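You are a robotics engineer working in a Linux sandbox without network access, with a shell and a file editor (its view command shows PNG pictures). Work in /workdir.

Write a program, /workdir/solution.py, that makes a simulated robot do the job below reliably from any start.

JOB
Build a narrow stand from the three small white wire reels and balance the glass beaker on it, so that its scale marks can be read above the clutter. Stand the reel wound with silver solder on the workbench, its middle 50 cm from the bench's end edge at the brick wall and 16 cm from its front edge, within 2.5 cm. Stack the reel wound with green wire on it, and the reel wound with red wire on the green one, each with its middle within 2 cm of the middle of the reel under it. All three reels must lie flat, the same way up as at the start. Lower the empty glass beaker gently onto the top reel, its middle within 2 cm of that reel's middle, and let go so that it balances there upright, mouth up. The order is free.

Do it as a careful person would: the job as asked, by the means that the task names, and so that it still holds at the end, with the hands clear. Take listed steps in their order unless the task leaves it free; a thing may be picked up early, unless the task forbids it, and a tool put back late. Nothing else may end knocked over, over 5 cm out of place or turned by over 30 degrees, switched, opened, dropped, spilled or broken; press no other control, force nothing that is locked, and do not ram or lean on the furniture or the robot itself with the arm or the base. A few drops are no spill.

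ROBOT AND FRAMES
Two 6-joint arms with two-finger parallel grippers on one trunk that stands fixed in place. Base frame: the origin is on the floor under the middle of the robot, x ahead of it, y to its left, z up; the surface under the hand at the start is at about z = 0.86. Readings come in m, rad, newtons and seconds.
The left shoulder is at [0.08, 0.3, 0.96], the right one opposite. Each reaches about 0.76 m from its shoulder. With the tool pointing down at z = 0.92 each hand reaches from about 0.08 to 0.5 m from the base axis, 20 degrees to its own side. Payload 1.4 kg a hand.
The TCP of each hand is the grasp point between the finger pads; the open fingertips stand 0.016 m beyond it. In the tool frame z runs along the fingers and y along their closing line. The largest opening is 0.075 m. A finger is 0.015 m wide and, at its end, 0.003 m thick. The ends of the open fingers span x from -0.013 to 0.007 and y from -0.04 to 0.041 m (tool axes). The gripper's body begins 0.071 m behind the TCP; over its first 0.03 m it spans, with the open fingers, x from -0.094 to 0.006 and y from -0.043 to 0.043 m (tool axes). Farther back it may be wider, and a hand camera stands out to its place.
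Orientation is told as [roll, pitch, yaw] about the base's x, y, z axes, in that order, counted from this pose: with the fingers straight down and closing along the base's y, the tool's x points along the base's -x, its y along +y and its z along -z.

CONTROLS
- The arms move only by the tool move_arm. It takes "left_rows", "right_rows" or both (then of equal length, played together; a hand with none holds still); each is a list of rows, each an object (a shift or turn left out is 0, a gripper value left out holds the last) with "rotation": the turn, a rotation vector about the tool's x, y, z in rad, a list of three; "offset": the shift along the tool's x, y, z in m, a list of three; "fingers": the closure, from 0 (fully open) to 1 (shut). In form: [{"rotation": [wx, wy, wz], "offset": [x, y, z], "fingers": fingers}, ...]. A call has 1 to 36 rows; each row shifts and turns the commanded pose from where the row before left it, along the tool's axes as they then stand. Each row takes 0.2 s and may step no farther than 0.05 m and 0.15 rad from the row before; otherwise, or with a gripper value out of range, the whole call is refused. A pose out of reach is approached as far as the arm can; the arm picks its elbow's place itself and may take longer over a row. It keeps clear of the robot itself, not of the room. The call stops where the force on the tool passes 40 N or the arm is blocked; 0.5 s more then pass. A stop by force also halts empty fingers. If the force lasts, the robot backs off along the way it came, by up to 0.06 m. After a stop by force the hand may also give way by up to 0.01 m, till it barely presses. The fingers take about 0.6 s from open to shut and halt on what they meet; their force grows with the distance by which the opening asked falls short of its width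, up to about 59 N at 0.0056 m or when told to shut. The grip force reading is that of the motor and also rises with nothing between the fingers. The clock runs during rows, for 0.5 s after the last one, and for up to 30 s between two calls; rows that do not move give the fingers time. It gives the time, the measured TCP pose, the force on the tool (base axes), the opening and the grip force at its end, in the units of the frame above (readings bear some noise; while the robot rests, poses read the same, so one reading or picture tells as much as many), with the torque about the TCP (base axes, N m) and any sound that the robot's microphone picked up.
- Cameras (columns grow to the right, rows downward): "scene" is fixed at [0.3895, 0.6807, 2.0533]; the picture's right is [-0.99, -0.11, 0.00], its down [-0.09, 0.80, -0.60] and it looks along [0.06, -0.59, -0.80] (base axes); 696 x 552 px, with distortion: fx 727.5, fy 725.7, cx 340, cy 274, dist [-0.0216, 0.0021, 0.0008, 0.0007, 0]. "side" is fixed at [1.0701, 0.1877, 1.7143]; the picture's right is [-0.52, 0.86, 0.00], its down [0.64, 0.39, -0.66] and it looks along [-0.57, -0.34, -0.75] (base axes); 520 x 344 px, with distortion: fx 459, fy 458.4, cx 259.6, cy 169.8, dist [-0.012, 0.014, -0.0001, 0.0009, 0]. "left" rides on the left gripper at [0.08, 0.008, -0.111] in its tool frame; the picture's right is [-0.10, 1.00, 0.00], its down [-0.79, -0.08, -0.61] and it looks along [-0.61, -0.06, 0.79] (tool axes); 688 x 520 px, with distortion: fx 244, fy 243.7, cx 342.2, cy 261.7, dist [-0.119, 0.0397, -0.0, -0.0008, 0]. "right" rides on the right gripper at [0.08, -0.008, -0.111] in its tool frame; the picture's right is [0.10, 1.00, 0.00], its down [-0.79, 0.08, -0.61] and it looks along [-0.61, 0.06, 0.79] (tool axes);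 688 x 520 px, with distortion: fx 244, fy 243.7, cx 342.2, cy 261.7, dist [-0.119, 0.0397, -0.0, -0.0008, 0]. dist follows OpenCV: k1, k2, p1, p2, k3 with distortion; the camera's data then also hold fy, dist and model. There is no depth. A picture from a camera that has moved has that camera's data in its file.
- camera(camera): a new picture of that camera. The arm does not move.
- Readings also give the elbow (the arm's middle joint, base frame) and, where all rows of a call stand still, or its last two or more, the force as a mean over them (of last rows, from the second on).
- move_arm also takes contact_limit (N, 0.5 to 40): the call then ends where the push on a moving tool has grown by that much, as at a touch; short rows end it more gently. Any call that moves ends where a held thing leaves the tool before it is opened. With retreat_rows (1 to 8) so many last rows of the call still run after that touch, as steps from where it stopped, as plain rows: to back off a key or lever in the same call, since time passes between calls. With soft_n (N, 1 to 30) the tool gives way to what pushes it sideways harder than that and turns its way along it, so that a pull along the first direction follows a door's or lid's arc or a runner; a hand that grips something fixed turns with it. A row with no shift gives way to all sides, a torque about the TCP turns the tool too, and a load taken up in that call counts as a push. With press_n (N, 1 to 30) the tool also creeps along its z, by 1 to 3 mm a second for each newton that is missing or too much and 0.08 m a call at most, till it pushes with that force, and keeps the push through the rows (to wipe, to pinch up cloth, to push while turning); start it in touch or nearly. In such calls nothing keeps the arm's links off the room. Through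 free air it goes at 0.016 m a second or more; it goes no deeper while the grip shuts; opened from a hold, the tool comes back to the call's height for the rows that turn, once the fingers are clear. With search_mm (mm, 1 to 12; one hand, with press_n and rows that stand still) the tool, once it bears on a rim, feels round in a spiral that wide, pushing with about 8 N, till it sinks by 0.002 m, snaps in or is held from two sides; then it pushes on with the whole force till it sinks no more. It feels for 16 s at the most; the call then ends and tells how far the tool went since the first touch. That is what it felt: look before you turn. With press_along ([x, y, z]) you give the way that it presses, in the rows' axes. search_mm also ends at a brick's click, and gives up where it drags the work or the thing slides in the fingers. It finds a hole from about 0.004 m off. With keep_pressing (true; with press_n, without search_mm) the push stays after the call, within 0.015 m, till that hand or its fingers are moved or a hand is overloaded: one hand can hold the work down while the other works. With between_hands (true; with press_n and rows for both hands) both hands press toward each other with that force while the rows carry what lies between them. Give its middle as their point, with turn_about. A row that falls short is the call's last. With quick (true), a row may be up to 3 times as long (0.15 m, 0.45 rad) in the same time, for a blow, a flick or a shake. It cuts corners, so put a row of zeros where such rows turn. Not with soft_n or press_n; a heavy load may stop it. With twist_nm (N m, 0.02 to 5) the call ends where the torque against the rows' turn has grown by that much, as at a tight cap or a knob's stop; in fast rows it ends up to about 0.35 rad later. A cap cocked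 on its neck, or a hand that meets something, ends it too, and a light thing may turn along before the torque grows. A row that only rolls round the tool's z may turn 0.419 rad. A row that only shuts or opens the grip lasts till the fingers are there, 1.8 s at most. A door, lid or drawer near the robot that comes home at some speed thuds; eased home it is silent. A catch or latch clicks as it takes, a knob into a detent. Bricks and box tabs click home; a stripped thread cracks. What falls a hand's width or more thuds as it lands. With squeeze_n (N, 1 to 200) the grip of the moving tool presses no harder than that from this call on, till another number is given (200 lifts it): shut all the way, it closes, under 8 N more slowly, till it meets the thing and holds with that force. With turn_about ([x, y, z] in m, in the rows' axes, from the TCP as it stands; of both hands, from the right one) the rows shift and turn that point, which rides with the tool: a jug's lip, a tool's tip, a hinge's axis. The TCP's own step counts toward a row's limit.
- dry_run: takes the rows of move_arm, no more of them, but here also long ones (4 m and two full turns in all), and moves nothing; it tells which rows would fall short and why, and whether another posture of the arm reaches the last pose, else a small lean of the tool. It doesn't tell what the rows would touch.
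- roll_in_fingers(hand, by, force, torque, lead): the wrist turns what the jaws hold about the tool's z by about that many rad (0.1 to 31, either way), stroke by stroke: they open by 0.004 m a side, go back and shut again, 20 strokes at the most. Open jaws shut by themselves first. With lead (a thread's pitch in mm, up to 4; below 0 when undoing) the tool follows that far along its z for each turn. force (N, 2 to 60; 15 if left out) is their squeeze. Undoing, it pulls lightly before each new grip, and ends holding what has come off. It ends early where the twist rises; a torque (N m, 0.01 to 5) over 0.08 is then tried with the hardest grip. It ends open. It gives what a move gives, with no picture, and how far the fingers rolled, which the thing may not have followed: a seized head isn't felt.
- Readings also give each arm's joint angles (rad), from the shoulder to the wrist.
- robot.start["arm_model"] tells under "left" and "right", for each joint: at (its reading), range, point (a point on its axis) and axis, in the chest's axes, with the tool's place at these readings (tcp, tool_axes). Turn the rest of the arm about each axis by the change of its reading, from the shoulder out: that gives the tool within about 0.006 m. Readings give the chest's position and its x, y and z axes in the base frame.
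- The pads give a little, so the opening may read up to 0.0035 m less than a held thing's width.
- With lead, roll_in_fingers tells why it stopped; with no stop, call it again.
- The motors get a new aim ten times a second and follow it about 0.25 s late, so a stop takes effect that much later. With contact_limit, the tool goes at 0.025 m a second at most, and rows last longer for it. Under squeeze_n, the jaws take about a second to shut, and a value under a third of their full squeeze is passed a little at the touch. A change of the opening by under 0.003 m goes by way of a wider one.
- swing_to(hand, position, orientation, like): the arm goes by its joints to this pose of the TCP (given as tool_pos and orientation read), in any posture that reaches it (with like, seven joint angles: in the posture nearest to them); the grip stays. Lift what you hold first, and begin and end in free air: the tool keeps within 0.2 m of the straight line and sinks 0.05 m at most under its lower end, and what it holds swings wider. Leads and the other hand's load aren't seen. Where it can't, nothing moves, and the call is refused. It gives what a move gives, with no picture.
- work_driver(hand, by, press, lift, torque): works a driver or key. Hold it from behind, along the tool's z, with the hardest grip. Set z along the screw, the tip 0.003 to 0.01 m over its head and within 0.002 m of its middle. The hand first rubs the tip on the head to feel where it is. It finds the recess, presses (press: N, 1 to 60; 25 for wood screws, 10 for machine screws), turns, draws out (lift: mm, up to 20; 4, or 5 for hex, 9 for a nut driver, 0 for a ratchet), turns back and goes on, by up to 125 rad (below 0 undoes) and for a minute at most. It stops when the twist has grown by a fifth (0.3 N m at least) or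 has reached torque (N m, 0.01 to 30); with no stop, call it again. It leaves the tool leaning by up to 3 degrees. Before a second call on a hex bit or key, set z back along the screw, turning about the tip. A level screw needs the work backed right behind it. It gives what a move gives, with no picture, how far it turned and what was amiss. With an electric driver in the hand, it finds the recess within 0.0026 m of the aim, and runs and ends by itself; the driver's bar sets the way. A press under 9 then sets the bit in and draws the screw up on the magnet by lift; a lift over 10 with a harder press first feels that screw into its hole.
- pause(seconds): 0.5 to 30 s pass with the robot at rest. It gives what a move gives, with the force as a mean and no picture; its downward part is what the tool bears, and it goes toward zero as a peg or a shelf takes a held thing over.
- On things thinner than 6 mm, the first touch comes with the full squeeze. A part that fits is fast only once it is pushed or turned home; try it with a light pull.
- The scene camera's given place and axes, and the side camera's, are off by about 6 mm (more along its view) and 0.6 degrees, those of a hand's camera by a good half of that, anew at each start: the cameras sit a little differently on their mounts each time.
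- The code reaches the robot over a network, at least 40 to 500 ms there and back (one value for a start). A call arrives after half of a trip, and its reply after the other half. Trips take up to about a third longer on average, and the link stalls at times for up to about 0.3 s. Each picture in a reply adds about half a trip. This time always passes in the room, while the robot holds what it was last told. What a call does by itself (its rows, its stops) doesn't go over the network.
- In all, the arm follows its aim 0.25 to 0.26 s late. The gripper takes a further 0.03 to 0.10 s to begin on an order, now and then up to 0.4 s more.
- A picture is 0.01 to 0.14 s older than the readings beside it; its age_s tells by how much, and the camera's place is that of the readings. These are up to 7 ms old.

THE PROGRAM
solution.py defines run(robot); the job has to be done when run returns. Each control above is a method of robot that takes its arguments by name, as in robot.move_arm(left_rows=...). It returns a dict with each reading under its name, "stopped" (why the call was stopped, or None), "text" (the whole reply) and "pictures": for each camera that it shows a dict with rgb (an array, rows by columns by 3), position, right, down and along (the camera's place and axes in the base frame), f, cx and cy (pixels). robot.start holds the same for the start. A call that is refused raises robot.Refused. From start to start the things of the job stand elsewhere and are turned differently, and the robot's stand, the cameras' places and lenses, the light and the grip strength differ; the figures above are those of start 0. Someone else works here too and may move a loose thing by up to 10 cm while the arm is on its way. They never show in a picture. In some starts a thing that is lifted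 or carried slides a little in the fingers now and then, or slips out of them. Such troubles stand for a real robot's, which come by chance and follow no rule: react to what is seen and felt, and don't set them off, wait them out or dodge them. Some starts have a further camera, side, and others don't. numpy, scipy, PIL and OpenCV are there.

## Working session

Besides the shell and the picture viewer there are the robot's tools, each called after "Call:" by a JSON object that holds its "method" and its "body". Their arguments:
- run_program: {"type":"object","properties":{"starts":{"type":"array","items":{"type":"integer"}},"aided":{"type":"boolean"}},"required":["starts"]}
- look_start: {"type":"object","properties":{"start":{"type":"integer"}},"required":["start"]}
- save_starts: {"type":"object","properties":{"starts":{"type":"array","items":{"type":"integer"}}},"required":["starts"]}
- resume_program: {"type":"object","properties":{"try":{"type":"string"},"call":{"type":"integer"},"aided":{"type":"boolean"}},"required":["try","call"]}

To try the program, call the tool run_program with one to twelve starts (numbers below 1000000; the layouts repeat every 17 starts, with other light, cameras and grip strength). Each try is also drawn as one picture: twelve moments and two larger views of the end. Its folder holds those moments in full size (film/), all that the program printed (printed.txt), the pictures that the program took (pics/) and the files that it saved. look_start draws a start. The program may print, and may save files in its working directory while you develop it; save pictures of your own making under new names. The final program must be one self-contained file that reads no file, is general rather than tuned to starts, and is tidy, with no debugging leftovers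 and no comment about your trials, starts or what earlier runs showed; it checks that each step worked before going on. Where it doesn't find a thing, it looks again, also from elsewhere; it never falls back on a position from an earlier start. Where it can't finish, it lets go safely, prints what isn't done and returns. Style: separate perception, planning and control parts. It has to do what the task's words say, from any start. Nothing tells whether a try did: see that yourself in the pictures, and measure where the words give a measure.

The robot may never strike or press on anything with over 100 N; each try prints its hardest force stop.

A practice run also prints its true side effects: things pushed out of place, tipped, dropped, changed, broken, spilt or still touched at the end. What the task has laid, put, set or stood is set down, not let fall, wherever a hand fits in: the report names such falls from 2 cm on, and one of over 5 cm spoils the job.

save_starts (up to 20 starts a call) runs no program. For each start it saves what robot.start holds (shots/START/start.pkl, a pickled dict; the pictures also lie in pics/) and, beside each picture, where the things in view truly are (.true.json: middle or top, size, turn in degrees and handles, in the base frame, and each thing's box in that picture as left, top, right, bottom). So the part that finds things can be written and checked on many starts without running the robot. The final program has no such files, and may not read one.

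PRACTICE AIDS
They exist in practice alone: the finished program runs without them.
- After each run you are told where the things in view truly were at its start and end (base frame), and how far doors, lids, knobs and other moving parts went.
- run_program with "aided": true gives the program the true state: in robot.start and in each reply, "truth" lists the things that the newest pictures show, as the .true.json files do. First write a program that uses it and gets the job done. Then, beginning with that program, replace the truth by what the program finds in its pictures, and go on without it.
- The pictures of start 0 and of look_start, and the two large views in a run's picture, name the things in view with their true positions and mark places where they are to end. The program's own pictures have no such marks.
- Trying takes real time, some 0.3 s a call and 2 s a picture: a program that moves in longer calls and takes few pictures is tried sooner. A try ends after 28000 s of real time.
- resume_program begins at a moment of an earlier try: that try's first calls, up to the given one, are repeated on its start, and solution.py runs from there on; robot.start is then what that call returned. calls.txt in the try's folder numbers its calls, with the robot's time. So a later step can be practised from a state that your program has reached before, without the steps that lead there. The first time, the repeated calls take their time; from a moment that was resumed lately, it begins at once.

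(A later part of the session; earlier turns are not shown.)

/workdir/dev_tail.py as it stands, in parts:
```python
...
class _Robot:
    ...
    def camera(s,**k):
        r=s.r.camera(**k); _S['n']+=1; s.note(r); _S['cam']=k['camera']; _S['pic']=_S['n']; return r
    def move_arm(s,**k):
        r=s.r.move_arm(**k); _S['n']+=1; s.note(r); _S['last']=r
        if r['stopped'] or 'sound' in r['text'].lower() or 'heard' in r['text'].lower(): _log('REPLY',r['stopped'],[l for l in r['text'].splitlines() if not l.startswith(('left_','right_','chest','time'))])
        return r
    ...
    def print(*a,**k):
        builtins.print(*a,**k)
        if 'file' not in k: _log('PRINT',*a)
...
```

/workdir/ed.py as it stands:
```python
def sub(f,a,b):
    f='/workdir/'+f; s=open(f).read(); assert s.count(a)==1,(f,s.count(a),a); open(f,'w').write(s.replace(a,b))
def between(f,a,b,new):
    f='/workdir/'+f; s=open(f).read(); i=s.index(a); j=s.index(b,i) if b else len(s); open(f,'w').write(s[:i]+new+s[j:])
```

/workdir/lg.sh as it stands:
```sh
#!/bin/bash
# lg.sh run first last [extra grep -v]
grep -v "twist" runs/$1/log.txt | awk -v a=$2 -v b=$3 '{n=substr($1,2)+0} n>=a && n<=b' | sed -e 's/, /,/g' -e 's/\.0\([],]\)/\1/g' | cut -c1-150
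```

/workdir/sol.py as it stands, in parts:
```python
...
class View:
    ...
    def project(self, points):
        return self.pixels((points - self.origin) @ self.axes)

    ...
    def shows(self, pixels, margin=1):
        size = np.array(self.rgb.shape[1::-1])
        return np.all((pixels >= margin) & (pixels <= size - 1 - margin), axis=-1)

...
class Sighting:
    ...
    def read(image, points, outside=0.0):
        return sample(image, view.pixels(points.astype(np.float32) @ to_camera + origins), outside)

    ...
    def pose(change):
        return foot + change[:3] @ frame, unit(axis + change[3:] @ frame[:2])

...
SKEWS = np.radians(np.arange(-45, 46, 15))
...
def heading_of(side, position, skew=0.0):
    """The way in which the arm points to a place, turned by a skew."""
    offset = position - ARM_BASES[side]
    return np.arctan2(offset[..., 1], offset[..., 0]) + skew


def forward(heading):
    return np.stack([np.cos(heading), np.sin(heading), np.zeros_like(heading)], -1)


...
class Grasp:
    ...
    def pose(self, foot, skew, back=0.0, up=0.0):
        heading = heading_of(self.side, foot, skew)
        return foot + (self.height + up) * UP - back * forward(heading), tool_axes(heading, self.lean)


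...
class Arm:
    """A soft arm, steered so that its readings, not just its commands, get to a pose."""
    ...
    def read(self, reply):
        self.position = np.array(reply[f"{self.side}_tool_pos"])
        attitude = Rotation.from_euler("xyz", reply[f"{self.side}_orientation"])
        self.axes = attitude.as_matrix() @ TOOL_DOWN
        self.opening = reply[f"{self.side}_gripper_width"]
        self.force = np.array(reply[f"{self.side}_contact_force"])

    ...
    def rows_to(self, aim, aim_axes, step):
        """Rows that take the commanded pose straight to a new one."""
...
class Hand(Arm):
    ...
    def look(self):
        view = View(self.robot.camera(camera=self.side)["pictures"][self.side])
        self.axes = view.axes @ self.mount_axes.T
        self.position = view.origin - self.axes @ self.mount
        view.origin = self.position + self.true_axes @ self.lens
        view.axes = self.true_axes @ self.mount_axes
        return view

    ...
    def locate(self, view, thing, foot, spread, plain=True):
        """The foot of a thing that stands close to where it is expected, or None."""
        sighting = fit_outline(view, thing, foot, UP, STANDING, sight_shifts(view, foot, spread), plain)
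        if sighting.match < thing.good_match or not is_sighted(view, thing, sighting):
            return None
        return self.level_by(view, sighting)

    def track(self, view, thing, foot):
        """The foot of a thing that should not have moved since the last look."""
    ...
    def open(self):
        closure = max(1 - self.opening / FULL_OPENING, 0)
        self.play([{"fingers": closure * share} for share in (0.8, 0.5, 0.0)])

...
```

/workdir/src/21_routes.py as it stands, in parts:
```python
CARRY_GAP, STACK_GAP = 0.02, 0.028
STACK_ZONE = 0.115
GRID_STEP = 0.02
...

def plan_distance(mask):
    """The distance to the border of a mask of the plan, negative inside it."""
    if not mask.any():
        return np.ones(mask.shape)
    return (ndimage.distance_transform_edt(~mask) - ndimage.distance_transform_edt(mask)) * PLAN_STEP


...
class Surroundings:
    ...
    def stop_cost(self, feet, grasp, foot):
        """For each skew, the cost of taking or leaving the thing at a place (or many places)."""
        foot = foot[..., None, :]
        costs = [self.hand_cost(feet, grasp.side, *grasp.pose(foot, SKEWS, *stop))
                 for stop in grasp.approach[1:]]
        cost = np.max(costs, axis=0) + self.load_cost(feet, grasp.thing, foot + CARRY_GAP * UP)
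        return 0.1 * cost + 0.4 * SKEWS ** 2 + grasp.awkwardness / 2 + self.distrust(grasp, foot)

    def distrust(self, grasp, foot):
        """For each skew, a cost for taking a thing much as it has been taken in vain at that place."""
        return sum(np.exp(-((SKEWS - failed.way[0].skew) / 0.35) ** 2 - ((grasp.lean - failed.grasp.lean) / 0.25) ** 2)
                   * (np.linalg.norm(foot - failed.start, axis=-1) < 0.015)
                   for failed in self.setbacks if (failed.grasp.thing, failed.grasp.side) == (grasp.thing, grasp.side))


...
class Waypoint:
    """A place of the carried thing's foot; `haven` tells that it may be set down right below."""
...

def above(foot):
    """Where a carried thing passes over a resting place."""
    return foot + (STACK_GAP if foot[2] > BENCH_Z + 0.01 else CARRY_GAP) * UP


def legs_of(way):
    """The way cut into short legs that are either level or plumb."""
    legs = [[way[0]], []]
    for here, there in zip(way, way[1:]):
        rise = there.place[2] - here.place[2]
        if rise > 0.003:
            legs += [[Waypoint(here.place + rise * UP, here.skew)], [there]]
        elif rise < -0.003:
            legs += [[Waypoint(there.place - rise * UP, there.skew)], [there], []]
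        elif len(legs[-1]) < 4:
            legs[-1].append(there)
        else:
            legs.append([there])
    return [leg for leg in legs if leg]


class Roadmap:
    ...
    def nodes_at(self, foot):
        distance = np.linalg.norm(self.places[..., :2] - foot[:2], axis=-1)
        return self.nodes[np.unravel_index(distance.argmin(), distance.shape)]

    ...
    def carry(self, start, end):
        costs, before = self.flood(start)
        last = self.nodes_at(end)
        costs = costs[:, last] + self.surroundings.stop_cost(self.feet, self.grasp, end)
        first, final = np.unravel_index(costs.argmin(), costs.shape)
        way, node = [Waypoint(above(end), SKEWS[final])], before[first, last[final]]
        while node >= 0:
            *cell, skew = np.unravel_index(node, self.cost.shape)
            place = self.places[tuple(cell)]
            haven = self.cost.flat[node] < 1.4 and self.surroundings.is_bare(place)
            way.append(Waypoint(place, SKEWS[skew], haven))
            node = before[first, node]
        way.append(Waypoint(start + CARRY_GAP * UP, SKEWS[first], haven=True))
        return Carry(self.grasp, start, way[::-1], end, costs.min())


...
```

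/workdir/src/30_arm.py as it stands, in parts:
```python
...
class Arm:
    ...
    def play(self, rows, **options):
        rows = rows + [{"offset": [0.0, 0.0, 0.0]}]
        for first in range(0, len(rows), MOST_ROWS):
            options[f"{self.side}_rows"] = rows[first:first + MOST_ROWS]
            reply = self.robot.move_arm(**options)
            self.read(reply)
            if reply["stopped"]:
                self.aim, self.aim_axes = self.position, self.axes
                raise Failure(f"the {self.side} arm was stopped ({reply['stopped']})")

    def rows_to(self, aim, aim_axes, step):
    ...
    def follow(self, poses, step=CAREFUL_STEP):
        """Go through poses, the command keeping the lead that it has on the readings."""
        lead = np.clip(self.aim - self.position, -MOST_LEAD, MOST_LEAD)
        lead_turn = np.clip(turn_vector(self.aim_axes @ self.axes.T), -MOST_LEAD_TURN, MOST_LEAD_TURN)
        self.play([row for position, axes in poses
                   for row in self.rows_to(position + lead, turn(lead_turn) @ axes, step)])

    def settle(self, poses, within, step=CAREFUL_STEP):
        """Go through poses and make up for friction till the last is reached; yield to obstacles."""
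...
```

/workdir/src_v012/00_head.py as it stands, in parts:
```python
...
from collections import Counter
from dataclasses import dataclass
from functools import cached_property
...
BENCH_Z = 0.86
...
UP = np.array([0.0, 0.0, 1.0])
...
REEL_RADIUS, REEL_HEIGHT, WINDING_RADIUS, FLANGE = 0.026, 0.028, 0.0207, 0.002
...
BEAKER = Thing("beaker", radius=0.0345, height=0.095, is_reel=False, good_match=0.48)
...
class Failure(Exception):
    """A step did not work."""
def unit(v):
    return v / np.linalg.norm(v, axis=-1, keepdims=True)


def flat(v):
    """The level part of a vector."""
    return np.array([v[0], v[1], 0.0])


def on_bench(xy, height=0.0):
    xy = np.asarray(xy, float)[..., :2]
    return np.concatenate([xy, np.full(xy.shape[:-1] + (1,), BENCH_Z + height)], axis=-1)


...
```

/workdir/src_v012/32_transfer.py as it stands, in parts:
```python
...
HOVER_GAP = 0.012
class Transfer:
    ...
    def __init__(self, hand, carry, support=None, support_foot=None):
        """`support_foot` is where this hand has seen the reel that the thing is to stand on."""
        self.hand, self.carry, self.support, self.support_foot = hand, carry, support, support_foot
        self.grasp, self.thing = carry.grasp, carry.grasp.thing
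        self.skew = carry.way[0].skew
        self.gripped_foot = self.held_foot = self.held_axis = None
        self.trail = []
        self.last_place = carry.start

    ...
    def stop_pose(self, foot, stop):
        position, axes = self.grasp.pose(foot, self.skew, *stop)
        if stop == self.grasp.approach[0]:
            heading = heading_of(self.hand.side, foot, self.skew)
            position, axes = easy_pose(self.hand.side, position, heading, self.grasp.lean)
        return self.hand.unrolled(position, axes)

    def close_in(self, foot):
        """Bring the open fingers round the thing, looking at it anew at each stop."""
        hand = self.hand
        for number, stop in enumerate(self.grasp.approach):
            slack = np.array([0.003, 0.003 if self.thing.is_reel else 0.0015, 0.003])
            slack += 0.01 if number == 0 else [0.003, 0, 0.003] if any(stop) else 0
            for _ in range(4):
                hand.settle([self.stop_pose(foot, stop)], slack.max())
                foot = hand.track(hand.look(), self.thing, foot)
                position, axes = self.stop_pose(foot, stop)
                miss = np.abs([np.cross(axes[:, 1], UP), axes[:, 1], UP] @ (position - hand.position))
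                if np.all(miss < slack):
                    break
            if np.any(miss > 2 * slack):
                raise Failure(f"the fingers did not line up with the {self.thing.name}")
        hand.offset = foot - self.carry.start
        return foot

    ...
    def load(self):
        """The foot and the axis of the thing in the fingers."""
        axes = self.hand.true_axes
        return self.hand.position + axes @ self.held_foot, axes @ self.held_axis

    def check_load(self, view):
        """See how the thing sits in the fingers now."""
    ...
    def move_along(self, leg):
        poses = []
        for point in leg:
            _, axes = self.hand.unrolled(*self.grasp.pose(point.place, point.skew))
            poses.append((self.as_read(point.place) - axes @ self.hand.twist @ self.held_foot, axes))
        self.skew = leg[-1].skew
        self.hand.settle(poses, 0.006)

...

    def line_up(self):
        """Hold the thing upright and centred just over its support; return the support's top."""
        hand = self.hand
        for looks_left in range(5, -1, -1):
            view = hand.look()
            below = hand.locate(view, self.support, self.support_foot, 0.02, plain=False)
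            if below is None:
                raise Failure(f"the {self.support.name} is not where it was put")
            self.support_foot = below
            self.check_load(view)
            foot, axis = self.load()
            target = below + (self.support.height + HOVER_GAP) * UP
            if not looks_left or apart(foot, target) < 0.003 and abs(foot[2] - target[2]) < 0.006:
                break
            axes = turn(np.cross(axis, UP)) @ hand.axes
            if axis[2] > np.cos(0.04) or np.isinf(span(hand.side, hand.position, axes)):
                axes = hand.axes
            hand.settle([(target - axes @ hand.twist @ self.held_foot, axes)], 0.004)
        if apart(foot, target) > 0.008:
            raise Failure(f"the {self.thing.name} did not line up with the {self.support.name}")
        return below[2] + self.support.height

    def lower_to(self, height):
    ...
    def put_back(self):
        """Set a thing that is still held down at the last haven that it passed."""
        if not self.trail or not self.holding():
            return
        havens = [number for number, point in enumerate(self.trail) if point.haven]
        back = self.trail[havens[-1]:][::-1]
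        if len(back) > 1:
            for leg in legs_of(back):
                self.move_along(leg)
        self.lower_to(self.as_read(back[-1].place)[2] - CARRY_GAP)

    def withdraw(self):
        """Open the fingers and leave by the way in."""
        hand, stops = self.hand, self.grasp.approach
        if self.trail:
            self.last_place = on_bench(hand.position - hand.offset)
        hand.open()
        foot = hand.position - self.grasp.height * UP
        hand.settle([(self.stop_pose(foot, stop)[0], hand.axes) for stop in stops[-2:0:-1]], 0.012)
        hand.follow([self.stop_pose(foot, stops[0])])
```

View /workdir/pics/show.png

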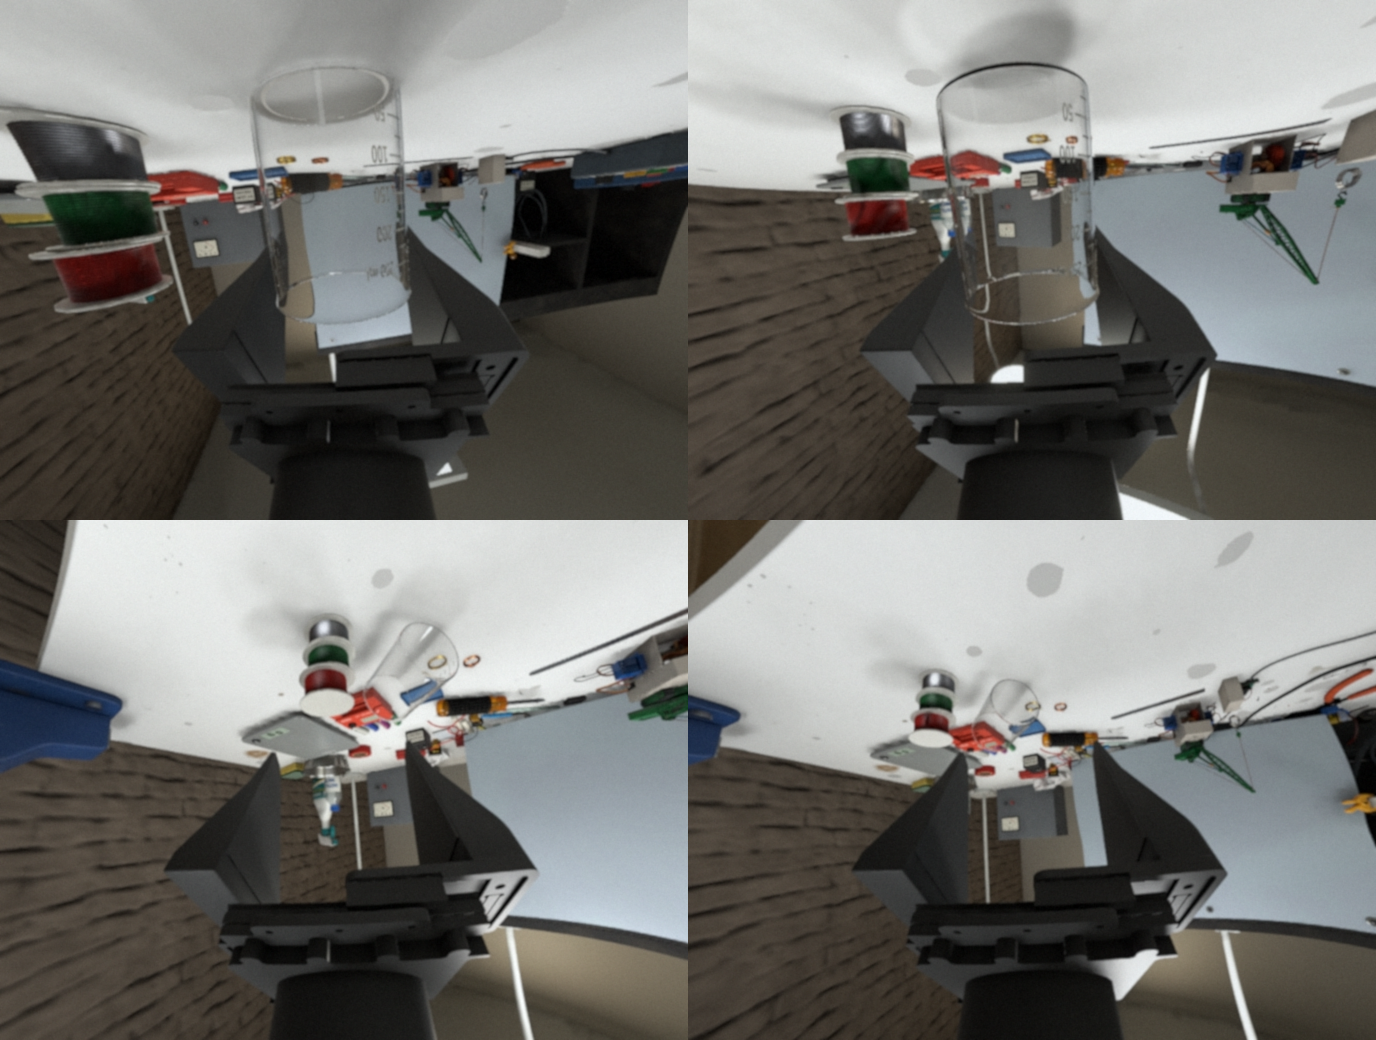

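```bash
cd /workdir; cat sol.py > solution.py; cat >> solution.py <<'E'

def run(robot):
    a=Arm(robot,'left')
    def tell(r):
        c=robot.camera(camera='left')
        t=[t for t in c['truth'] if t['name']=='lab beaker']
        print(r['time'],(a.position*1000).round(0),a.opening,r['left_grasp_force'],r['stopped'],t and (((np.array(t[0]['centre'])-a.position)@a.axes*1000).round(0),t[0]['tilt']))
    def go(d):
        r=robot.move_arm(left_rows=a.rows_to(a.aim+d,a.aim_axes,.02)); a.read(r); tell(r)
    tell(robot.start)
    for i in range(6): go(np.array([0,0,.016]))
    for i in range(14): go(np.array([0,0,.01*(-1)**i]))
E
```

```text
(no output)
```

Call:
{"method": "resume_program", "body": {"try": "013_start108", "call": 668, "aided": true}}

```text
start 108: the program ran to its end; ended at 943 s after 41 calls; force stops 0; side effects: beaker is still touched; picture: runs/015_start108/film.png
truly, at the start (base frame, m): solder reel middle [0.638, -0.201, 0.874], turned -11.0 degrees; workbench right end top [0.63, -0.22, 0.86], turned -90.0 degrees; green wire reel middle [0.548, -0.217, 0.874], turned -44.0 degrees; red wire reel middle [0.548, 0.112, 0.874], turned -172.0 degrees; lab beaker middle [0.598, 0.256, 0.907], turned -145.0 degrees; vice jaw middle [0.395, -0.42, 0.93], slid to 0.0 (shut 0.0, open 0.08); vice screw bar middle [0.32, -0.42, 0.906], turned to 0.0 degrees (shut 0.0, open 200.0); parts scale tare button middle [0.729, -0.315, 0.879], slid to -0.0 (shut 0.0, open 0.002); control cable middle [0.767, 0.423, 0.863]; cell tester middle [0.765, -0.095, 0.871], turned -90.0 degrees; connector box middle [0.802, 0.341, 0.88], turned -85.0 degrees; hook down button middle [0.742, 0.52, 0.903], slid to -0.0 (shut 0.0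, open 0.003); test button middle [0.785, -0.122, 0.884], slid to -0.0 (shut 0.0, open 0.003); copper wire coil middle [0.753, 0.082, 0.862], turned 90.0 degrees; brass wire coil middle [0.73, 0.044, 0.862], turned 130.0 degrees; hook up button middle [0.742, 0.55, 0.903], slid to -0.0 (shut 0.0, open 0.003)
truly, at the end (base frame, m): solder reel middle [0.605, -0.043, 0.874], turned 26.0 degrees; workbench right end top [0.63, -0.22, 0.86], turned -90.0 degrees; green wire reel middle [0.605, -0.044, 0.902], turned -14.0 degrees; red wire reel middle [0.6, -0.047, 0.93], turned 161.0 degrees; lab beaker middle [0.59, 0.08, 1.034], turned -151.0 degrees; vice screw bar middle [0.32, -0.42, 0.906], turned to 0.0 degrees (shut 0.0, open 200.0); vice jaw middle [0.395, -0.42, 0.93], slid to 0.0 (shut 0.0, open 0.08); brass wire coil middle [0.73, 0.044, 0.862], turned 130.0 degrees; copper wire coil middle [0.753, 0.082, 0.862], turned 90.0 degrees; blue load tray middle [0.796, 0.004, 0.864], turned -90.0 degrees; cell tester middle [0.765, -0.095, 0.871], turned -90.0 degrees; big flat screwdriver middle [0.88, 0.102, 0.875], turned 63.0 degrees; test button middle [0.785, -0.122, 0.884], slid to -0.0 (shut 0.0, open 0.003); steel rule middle [0.823, 0.233, 0.86], turned -77.0 degrees; AA cell middle [0.846, -0.062, 0.867], turned -6.0 degrees; hoist line middle [0.823, 0.345, 0.977], slid to 0.0 (shut -0.03, open 0.046)
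truly, parts that move: vice jaw slides from 0 (shut) to 80 (open) mm: 0 at the start, 0 to 0 on the way, 0 at the end; vice screw bar turns from 0 (shut) to 200 (open) degrees: 0 at the start, 0 to 0 on the way, 0 at the end; parts scale tare button slides from 0 (shut) to 2 (open) mm: -0 at the start, -0 to -0 on the way, -0 at the end; hook down button slides from 0 (shut) to 3 (open) mm: -0 at the start, -0 to -0 on the way, -0 at the end; test button slides from 0 (shut) to 3 (open) mm: -0 at the start, -0 to -0 on the way, -0 at the end; hook up button slides from 0 (shut) to 3 (open) mm: -0 at the start, -0 to -0 on the way, -0 at the end; crane hook turns from -100 (shut) to 100 (open) degrees: -0 at the start, -0 to -0 on the way, -0 at the end; crane boom turns from 0 (shut) to 360 (open) degrees: -0 at the start, -0 to -0 on the way, -0 at the end
915.4 [591.  79. 966.] 0.068 33.4 None (array([36.,  1., 14.]), 2)
916.9 [588.  80. 976.] 0.068 33.1 None (array([36.,  1., 15.]), 2)
918.3 [589.  80. 994.] 0.068 33.4 None (array([36.,  1., 14.]), 2)
919.6 [ 588.   80. 1009.] 0.068 33.3 None (array([36.,  1., 15.]), 2)
921.0 [ 588.   80. 1025.] 0.068 33.1 None (array([35.,  1., 15.]), 2)
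922.6 [ 588.   81. 1040.] 0.068 33.7 None (array([35.,  0., 15.]), 2)
923.9 [ 588.   80. 1057.] 0.068 33.6 None (array([35.,  1., 15.]), 2)
925.3 [ 588.   81. 1068.] 0.068 33.1 None (array([36.,  1., 15.]), 2)
926.6 [ 589.   80. 1067.] 0.068 33.2 None (array([35.,  1., 15.]), 2)
928.0 [ 586.   80. 1067.] 0.068 33.7 None (array([36.,  2., 15.]), 2)
929.4 [ 588.   81. 1066.] 0.068 33.5 None (array([36., -0., 15.]), 2)
930.7 [ 587.   81. 1068.] 0.068 33.2 None (array([35.,  1., 14.]), 2)
932.1 [ 588.   81. 1067.] 0.068 33.3 None (array([35.,  1., 15.]), 2)
933.4 [ 586.   81. 1068.] 0.068 33.8 None (array([35.,  1., 15.]), 2)
934.8 [ 588.   81. 1069.] 0.068 33.1 None (array([35.,  0., 15.]), 2)
936.1 [ 587.   81. 1069.] 0.068 33.6 None (array([33.,  1., 14.]), 2)
937.5 [ 588.   80. 1070.] 0.068 33.3 None (array([35.,  1., 15.]), 2)
938.9 [ 587.   81. 1071.] 0.068 33.6 None (array([35.,  1., 14.]), 2)
940.2 [ 589.   81. 1069.] 0.068 33.6 None (array([36., -0., 14.]), 2)
941.6 [ 588.   82. 1072.] 0.068 33.6 None (array([35.,  0., 15.]), 2)
943.0 [ 589.   80. 1072.] 0.068 33.3 None (array([35.,  1., 15.]), 2)
```

```bash
cd /workdir; sed -n 666,671p runs/013_start108/calls.txt; cat sol.py > solution.py; cat >> solution.py <<'E'

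def run(robot):
    a=Arm(robot,'left')
    def tell(r):
        c=robot.camera(camera='left')
        t=[t for t in c['truth'] if t['name']=='lab beaker']
        print(r['time'],(a.position*1000).round(0),a.opening,r['left_grasp_force'],r['stopped'],t and (((np.array(t[0]['centre'])-a.position)@a.axes*1000).round(0),t[0]['tilt']))
    def go(d):
        r=robot.move_arm(left_rows=a.rows_to(a.aim+d,a.aim_axes,.02)+[{"offset":[0,0,0]}]); a.read(r); tell(r); return r['stopped']
    for i in range(10):
        if go(np.array([0,0,.085*(-1)**i])): break
E
```

```text
666 911.6 s camera
667 914.3 s move_arm
668 914.5 s camera
669 917.9 s move_arm
670 919.9 s move_arm
671 921.7 s move_arm
```

Call:
{"method": "resume_program", "body": {"try": "013_start108", "call": 668, "aided": true}}

```text
start 108: the program ran to its end; ended at 939 s after 20 calls; force stops 0; side effects: beaker is still touched; picture: runs/016_start108/film.png
truly, at the start (base frame, m): solder reel middle [0.638, -0.201, 0.874], turned -11.0 degrees; workbench right end top [0.63, -0.22, 0.86], turned -90.0 degrees; green wire reel middle [0.548, -0.217, 0.874], turned -44.0 degrees; red wire reel middle [0.548, 0.112, 0.874], turned -172.0 degrees; lab beaker middle [0.598, 0.256, 0.907], turned -145.0 degrees; vice jaw middle [0.395, -0.42, 0.93], slid to 0.0 (shut 0.0, open 0.08); vice screw bar middle [0.32, -0.42, 0.906], turned to 0.0 degrees (shut 0.0, open 200.0); parts scale tare button middle [0.729, -0.315, 0.879], slid to -0.0 (shut 0.0, open 0.002); control cable middle [0.767, 0.423, 0.863]; cell tester middle [0.765, -0.095, 0.871], turned -90.0 degrees; connector box middle [0.802, 0.341, 0.88], turned -85.0 degrees; hook down button middle [0.742, 0.52, 0.903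], slid to -0.0 (shut 0.0, open 0.003); test button middle [0.785, -0.122, 0.884], slid to -0.0 (shut 0.0, open 0.003); copper wire coil middle [0.753, 0.082, 0.862], turned 90.0 degrees; brass wire coil middle [0.73, 0.044, 0.862], turned 130.0 degrees; hook up button middle [0.742, 0.55, 0.903], slid to -0.0 (shut 0.0, open 0.003)
truly, at the end (base frame, m): solder reel middle [0.605, -0.043, 0.874], turned 26.0 degrees; workbench right end top [0.63, -0.22, 0.86], turned -90.0 degrees; green wire reel middle [0.605, -0.044, 0.902], turned -14.0 degrees; red wire reel middle [0.6, -0.047, 0.93], turned 161.0 degrees; lab beaker middle [0.596, 0.079, 0.936], turned -153.0 degrees; brass wire coil middle [0.73, 0.044, 0.862], turned 130.0 degrees; vice screw bar middle [0.32, -0.42, 0.906], turned to 0.0 degrees (shut 0.0, open 200.0); copper wire coil middle [0.753, 0.082, 0.862], turned 90.0 degrees; vice jaw middle [0.395, -0.42, 0.93], slid to 0.0 (shut 0.0, open 0.08); blue load tray middle [0.796, 0.004, 0.864], turned -90.0 degrees; cell tester middle [0.765, -0.095, 0.871], turned -90.0 degrees; big flat screwdriver middle [0.88, 0.102, 0.875], turned 63.0 degrees; test button middle [0.785, -0.122, 0.884], slid to -0.0 (shut 0.0, open 0.003); steel rule middle [0.823, 0.233, 0.86], turned -77.0 degrees; AA cell middle [0.846, -0.062, 0.867], turned -6.0 degrees; AA cell middle [0.85, -0.088, 0.867], turned -1.0 degrees
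truly, parts that move: vice jaw slides from 0 (shut) to 80 (open) mm: 0 at the start, 0 to 0 on the way, 0 at the end; vice screw bar turns from 0 (shut) to 200 (open) degrees: 0 at the start, 0 to 0 on the way, 0 at the end; parts scale tare button slides from 0 (shut) to 2 (open) mm: -0 at the start, -0 to -0 on the way, -0 at the end; hook down button slides from 0 (shut) to 3 (open) mm: -0 at the start, -0 to -0 on the way, -0 at the end; test button slides from 0 (shut) to 3 (open) mm: -0 at the start, -0 to -0 on the way, -0 at the end; hook up button slides from 0 (shut) to 3 (open) mm: -0 at the start, -0 to -0 on the way, -0 at the end
917.5 [ 588.   81. 1045.] 0.068 33.2 None (array([36.,  0., 18.]), 3)
919.8 [590.  79. 980.] 0.068 33.0 None (array([36.,  1., 17.]), 4)
922.2 [ 589.   79. 1046.] 0.068 33.2 None (array([36.,  2., 18.]), 3)
924.5 [591.  79. 980.] 0.068 34.1 None (array([35.,  1., 17.]), 4)
926.9 [ 589.   80. 1045.] 0.068 33.6 None (array([36.,  1., 18.]), 3)
929.2 [590.  78. 980.] 0.068 32.9 None (array([35.,  3., 18.]), 4)
931.6 [ 588.   80. 1048.] 0.068 32.9 None (array([37.,  3., 19.]), 3)
934.0 [591.  80. 982.] 0.068 33.6 None (array([39.,  1., 20.]), 5)
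936.3 [ 588.   81. 1046.] 0.068 34.0 None (array([41.,  1., 21.]), 4)
938.6 [590.  80. 981.] 0.068 34.1 None (array([39.,  2., 20.]), 5)
```

```bash
cd /workdir; ./lg.sh 013_start100 345 368 | cut -c1-135; grep twist runs/013_start100/log.txt | awk '{n=substr($1,2)+0} n>=345 && n<=368' | cut -c1-80
```

```text
[345 452]   mv l 4 [540.1,-9.2,1028.9] lead [0.7,-0.2,-3.4] [0.3,-0.2,0.1] F [-3.8,2.6,-1] w 75.0
[346 452]    fit red m0.88 d [9.4,-0.9,-0.5] ax [-1.2,0.8] err [13.5,-5.2,-2.4] z 56.0 tilt 0 
[346 452]    fit gre m0.85 d [-2.1,1.9,-0] ax [-0,0] err [10,-2.8,-4.7] z 28.0 tilt 0 L
[346 452]    fit sol m0.79 d [-2.2,-1.6,-0] ax [-0,-0] err [9.7,-2.5,-4.7] z 0.0 tilt 0 L
[347 454]   mv l 4 [578.5,89.1,1024.7] lead [1.5,-1,0.4] [0.1,0.1,0.1] F [-5,2.2,-2.7] w 75.0
[348 454]    fit bea m0.65 d [-2.6,4,-2.1] ax [1.2,-0.7] err [3.7,-0.9,-4.1] z 0.0 tilt 0 
[348 454] >close_in
[349 457]   mv l 4 [605.5,78.7,973.4] lead [-0.8,0.9,0.5] [0.5,-0.4,-0.1] F [4.6,-1.8,1.2] w 75.0
[350 457]    fit bea m0.66 d [2,2.3,-2.1] ax [-0.8,-0.6] err [9.2,-0.6,-4.2] z 0.0 tilt 0 
[351 459]   mv l 3 [607.1,79.4,933.9] lead [-0.1,1.2,-7.2] [0.9,0.1,0.3] F [0,0.5,2.5] w 75.0
[352 460]   mv l 1 [608.3,80.5,924.9] lead [0.2,0.3,-6.8] [0.8,0.4,0.1] F [-2.1,-0.1,0.4] w 75.0
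[353 460]    fit bea m0.62 d [5.4,-4.8,-0.8] ax [-2.6,1.7] err [13,-6.7,-5.5] z 0.0 tilt 0 
[354 462]   mv l 1 [608.6,79.4,917.9] lead [1.5,-1.9,-2.2] [-0,0.2,-0.2] F [-5,1.8,-0.1] w 75.0
[355 462]    fit bea m0.65 d [-0.6,-0.8,0.8] ax [0.1,-0.2] err [9.2,-5.3,-7.9] z 0.0 tilt 0 
[356 463]   mv l 1 [610.1,77.3,920.6] lead [1,-2.7,0.2] [-0.4,-0,-0.1] F [-3.8,1.4,0.1] w 75.0
[357 463]    fit bea m0.64 d [0.1,-0.1,0.1] ax [-0.1,0.1] err [9.3,-5.7,-7.7] z 0.0 tilt 0 
[358 465]   mv l 2 [633.5,66.7,927.2] lead [0.4,-2.4,-4.2] [-0.1,0.7,-0.1] F [-5.1,2.7,0.6] w 75.0
[359 465]    fit bea m0.58 d [-3.6,3.9,1.7] ax [0.8,0.6] err [5.7,-1.6,-6.1] z 0.0 tilt 0 
[360 467]   mv l 1 [632.9,68.9,926.1] lead [-2.4,0.4,-5.5] [0.1,1.2,-0.2] F [2.9,-1.7,0.4] w 75.0
[361 467]    fit bea m0.57 d [0.5,2,0.2] ax [-0.2,0.1] err [7.1,1.2,-5.7] z 0.0 tilt 0 
[362 468]   mv l 1 [627.9,72.8,915.3] lead [-0.2,1.5,4.3] [-0.3,-0,-0.1] F [3.4,-0.7,-1.4] w 75.0
[363 470]   mv l 1 [628.1,74.3,916.5] lead [2.8,0.7,12.1] [-0.7,-1.2,-0.3] F [-1.6,0,-2.4] w 75.0
[364 471]   mv l 1 [630.3,74,922.3] lead [3.5,0.1,14] [-0.7,-1.7,-0.2] F [0.3,-0.8,-2.6] w 75.0
[365 471]    fit bea m0.58 d [1.8,-2.1,0] ax [-0.9,-0.6] err [8.7,-0.8,-5.8] z 0.0 tilt 0 
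[366 472]   mv l 1 [631.2,72.3,925.4] lead [3.4,-1.2,13.3] [-0.2,-1.5,0] F [0.9,0,-1.5] w 75.0
[367 472]    fit bea m0.60 d [-5,-0.5,1] ax [0.5,-0.9] err [2.7,-1.9,-5.1] z 0.0 tilt 0 
[367 472] >put_back
[367 472] >withdraw
[368 474]   mv l 3 [631.3,72.3,925.6] lead [3.3,-1.2,13.1] [-0.2,-1.5,0] F [0.9,-0.1,-1.9] w 75.0
[346 452]    twist l [1.1, -1.8, -1.0] foot [620.0, -50.7, 911.3]
[348 454]    twist l [1.2, -3.1, -1.1] foot [659.2, 58.2, 857.9]
[350 457]    twist l [1.5, -2.6, -1.9] foot [659.6, 59.1, 855.3]
[353 460]    twist l [1.4, 0.4, -1.3] foot [661.8, 56.4, 851.3]
[355 462]    twist l [1.4, 0.2, -1.4] foot [661.3, 55.4, 852.2]
[357 463]    twist l [1.4, 0.4, -1.3] foot [661.2, 55.5, 852.2]
[359 465]    twist l [1.1, -0.1, -0.5] foot [658.6, 60.2, 854.1]
[361 467]    twist l [1.0, 0.1, -0.5] foot [658.9, 62.3, 854.2]
[365 471]    twist l [1.4, 0.7, -1.3] foot [659.7, 59.6, 853.9]
[367 472]    twist l [1.6, -0.1, -1.9] foot [655.3, 58.0, 855.3]
```

```bash
cd /workdir; export OMP_NUM_THREADS=1 OPENBLAS_NUM_THREADS=1; python3 - <<'E'
from ed import *
sub('src/00_head.py','''from dataclasses import''','''from contextlib import suppress
from dataclasses import''')
f='src/30_arm.py'
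sub(f,'''            if reply["stopped"]:
                self.aim, self.aim_axes = self.position, self.axes
                raise Failure(f"the {self.side} arm was stopped ({reply['stopped']})")
''','''            if reply["stopped"] or "out of reach" in reply["text"]:
                self.aim, self.aim_axes = self.position, self.axes
                raise Failure(reply["stopped"] or f"the {self.side} arm is at the end of its reach")
''')
f='src/21_routes.py'
between(f,'''def above(foot):''','''def legs_of(''','''def above(foot):
    """Where a carried thing passes over a resting place."""
    return foot + (STACK_GAP if is_raised(foot) else CARRY_GAP) * UP


def arrival(grasp, foot):
    """Where a way ends; the beaker halts short of the stack, for the camera to see the top reel."""
    short = STAND_OFF if grasp.thing is BEAKER and is_raised(foot) else 0.0
    return above(foot) - short * forward(heading_of(grasp.side, foot))


''')
sub(f,'''CARRY_GAP, STACK_GAP = 0.02, 0.028
''','''CARRY_GAP, STACK_GAP, STAND_OFF = 0.02, 0.028, 0.05
''')
sub(f,'''def plan_distance(mask):''','''def is_raised(foot):
    return foot[..., 2] > BENCH_Z + 0.01


def plan_distance(mask):''')
sub(f,'''        last = self.nodes_at(end)
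''','''        last = self.nodes_at(arrival(self.grasp, end))
''')
sub(f,'''        way, node = [Waypoint(above(end), SKEWS[final])], before[first, last[final]]''','''        way, node = [Waypoint(arrival(self.grasp, end), SKEWS[final])], before[first, last[final]]''')
sub(f,'''        return 0.1 * cost + 0.4 * SKEWS ** 2 + grasp.awkwardness / 2 + self.distrust(grasp, foot)
''','''        awkwardness = grasp.awkwardness / 2 + 30 * grasp.overlean * is_raised(foot)
        return 0.1 * cost + 0.4 * SKEWS ** 2 + awkwardness + self.distrust(grasp, foot)
''')
f='src/32_transfer.py'
sub(f,'''        self.trail = []
''','''        self.stops_made, self.trail = [], []
''')
between(f,'''        for number, stop in enumerate(self.grasp.approach):''','''        hand.offset = foot - self.carry.start''','''        for stop in self.grasp.approach:
            slack = np.array([0.003, 0.003 if self.thing.is_reel else 0.0015, 0.003])
            slack += 0.01 if not self.stops_made else [0.003, 0, 0.003] if any(stop) else 0
            self.stops_made.append(stop)
            for leniency in np.linspace(1, 2, 6):
                hand.settle([self.stop_pose(foot, stop)], slack.max())
                foot = hand.track(hand.look(), self.thing, foot)
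                position, axes = self.stop_pose(foot, stop)
                miss = [np.cross(axes[:, 1], UP), axes[:, 1], UP] @ (position - hand.position)
                if np.all(np.abs(miss) < leniency * slack):
                    break
            else:
                raise Failure(f"the fingers did not line up with the {self.thing.name}")
''')
between(f,'''    def line_up(self):''','''            if not looks_left or''','''    def check_support(self, view, may_be_cut_off):
        """See where the reel below stands, unless the picture's border cuts it off."""
        foot = self.hand.locate(view, self.support, self.support_foot, 0.02, plain=False)
        front = self.support_foot + REEL_RADIUS * unit(flat(view.origin - self.support_foot))
        if foot is not None:
            self.support_foot = foot
        elif view.shows(view.project(front)) or not may_be_cut_off:
            raise Failure(f"the {self.support.name} is not where it was put")

    def line_up(self):
        """Hold the thing upright and centred just over its support; return the support's top."""
        hand = self.hand
        for looks_left in range(5, -1, -1):
            view = hand.look()
            self.check_support(view, may_be_cut_off=looks_left < 5)
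            self.check_load(view)
            foot, axis = self.load()
            target = self.support_foot + (REEL_HEIGHT + HOVER_GAP) * UP
''')
sub(f,'''        return below[2] + self.support.height
''','''        return target[2] - HOVER_GAP
''')
sub(f,'''        if len(back) > 1:
            for leg in legs_of(back):
                self.move_along(leg)
''','''        for leg in legs_of(back) if len(back) > 1 else []:
            with suppress(Failure):
                self.move_along(leg)
''')
between(f,'''    def withdraw(self):''',None,'''    def withdraw(self):
        """Open the fingers and leave by the way in."""
        hand, (*stops, here) = self.hand, self.stops_made
        if self.trail:
            self.last_place = on_bench(hand.position - hand.offset)
        hand.open()
        foot = 2 * hand.position - self.grasp.pose(hand.position, self.skew, *here)[0]
        if len(stops) > 1:
            hand.settle([(self.stop_pose(foot, stop)[0], hand.axes) for stop in stops[:0:-1]], 0.012)
        if stops:
            hand.follow([self.stop_pose(foot, stops[0])])


''')
E
./build.sh run; timeout 550 python3 t_stress.py "range(34,68)"
```

```text
62 11 sol r33 0.2 | gre r40 0.8 | MOVE red [0.54 0.13] near 0.073 | red r46 3.1 | bea l63 0.7
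[ 0  0  0  0 27  5  2]
```

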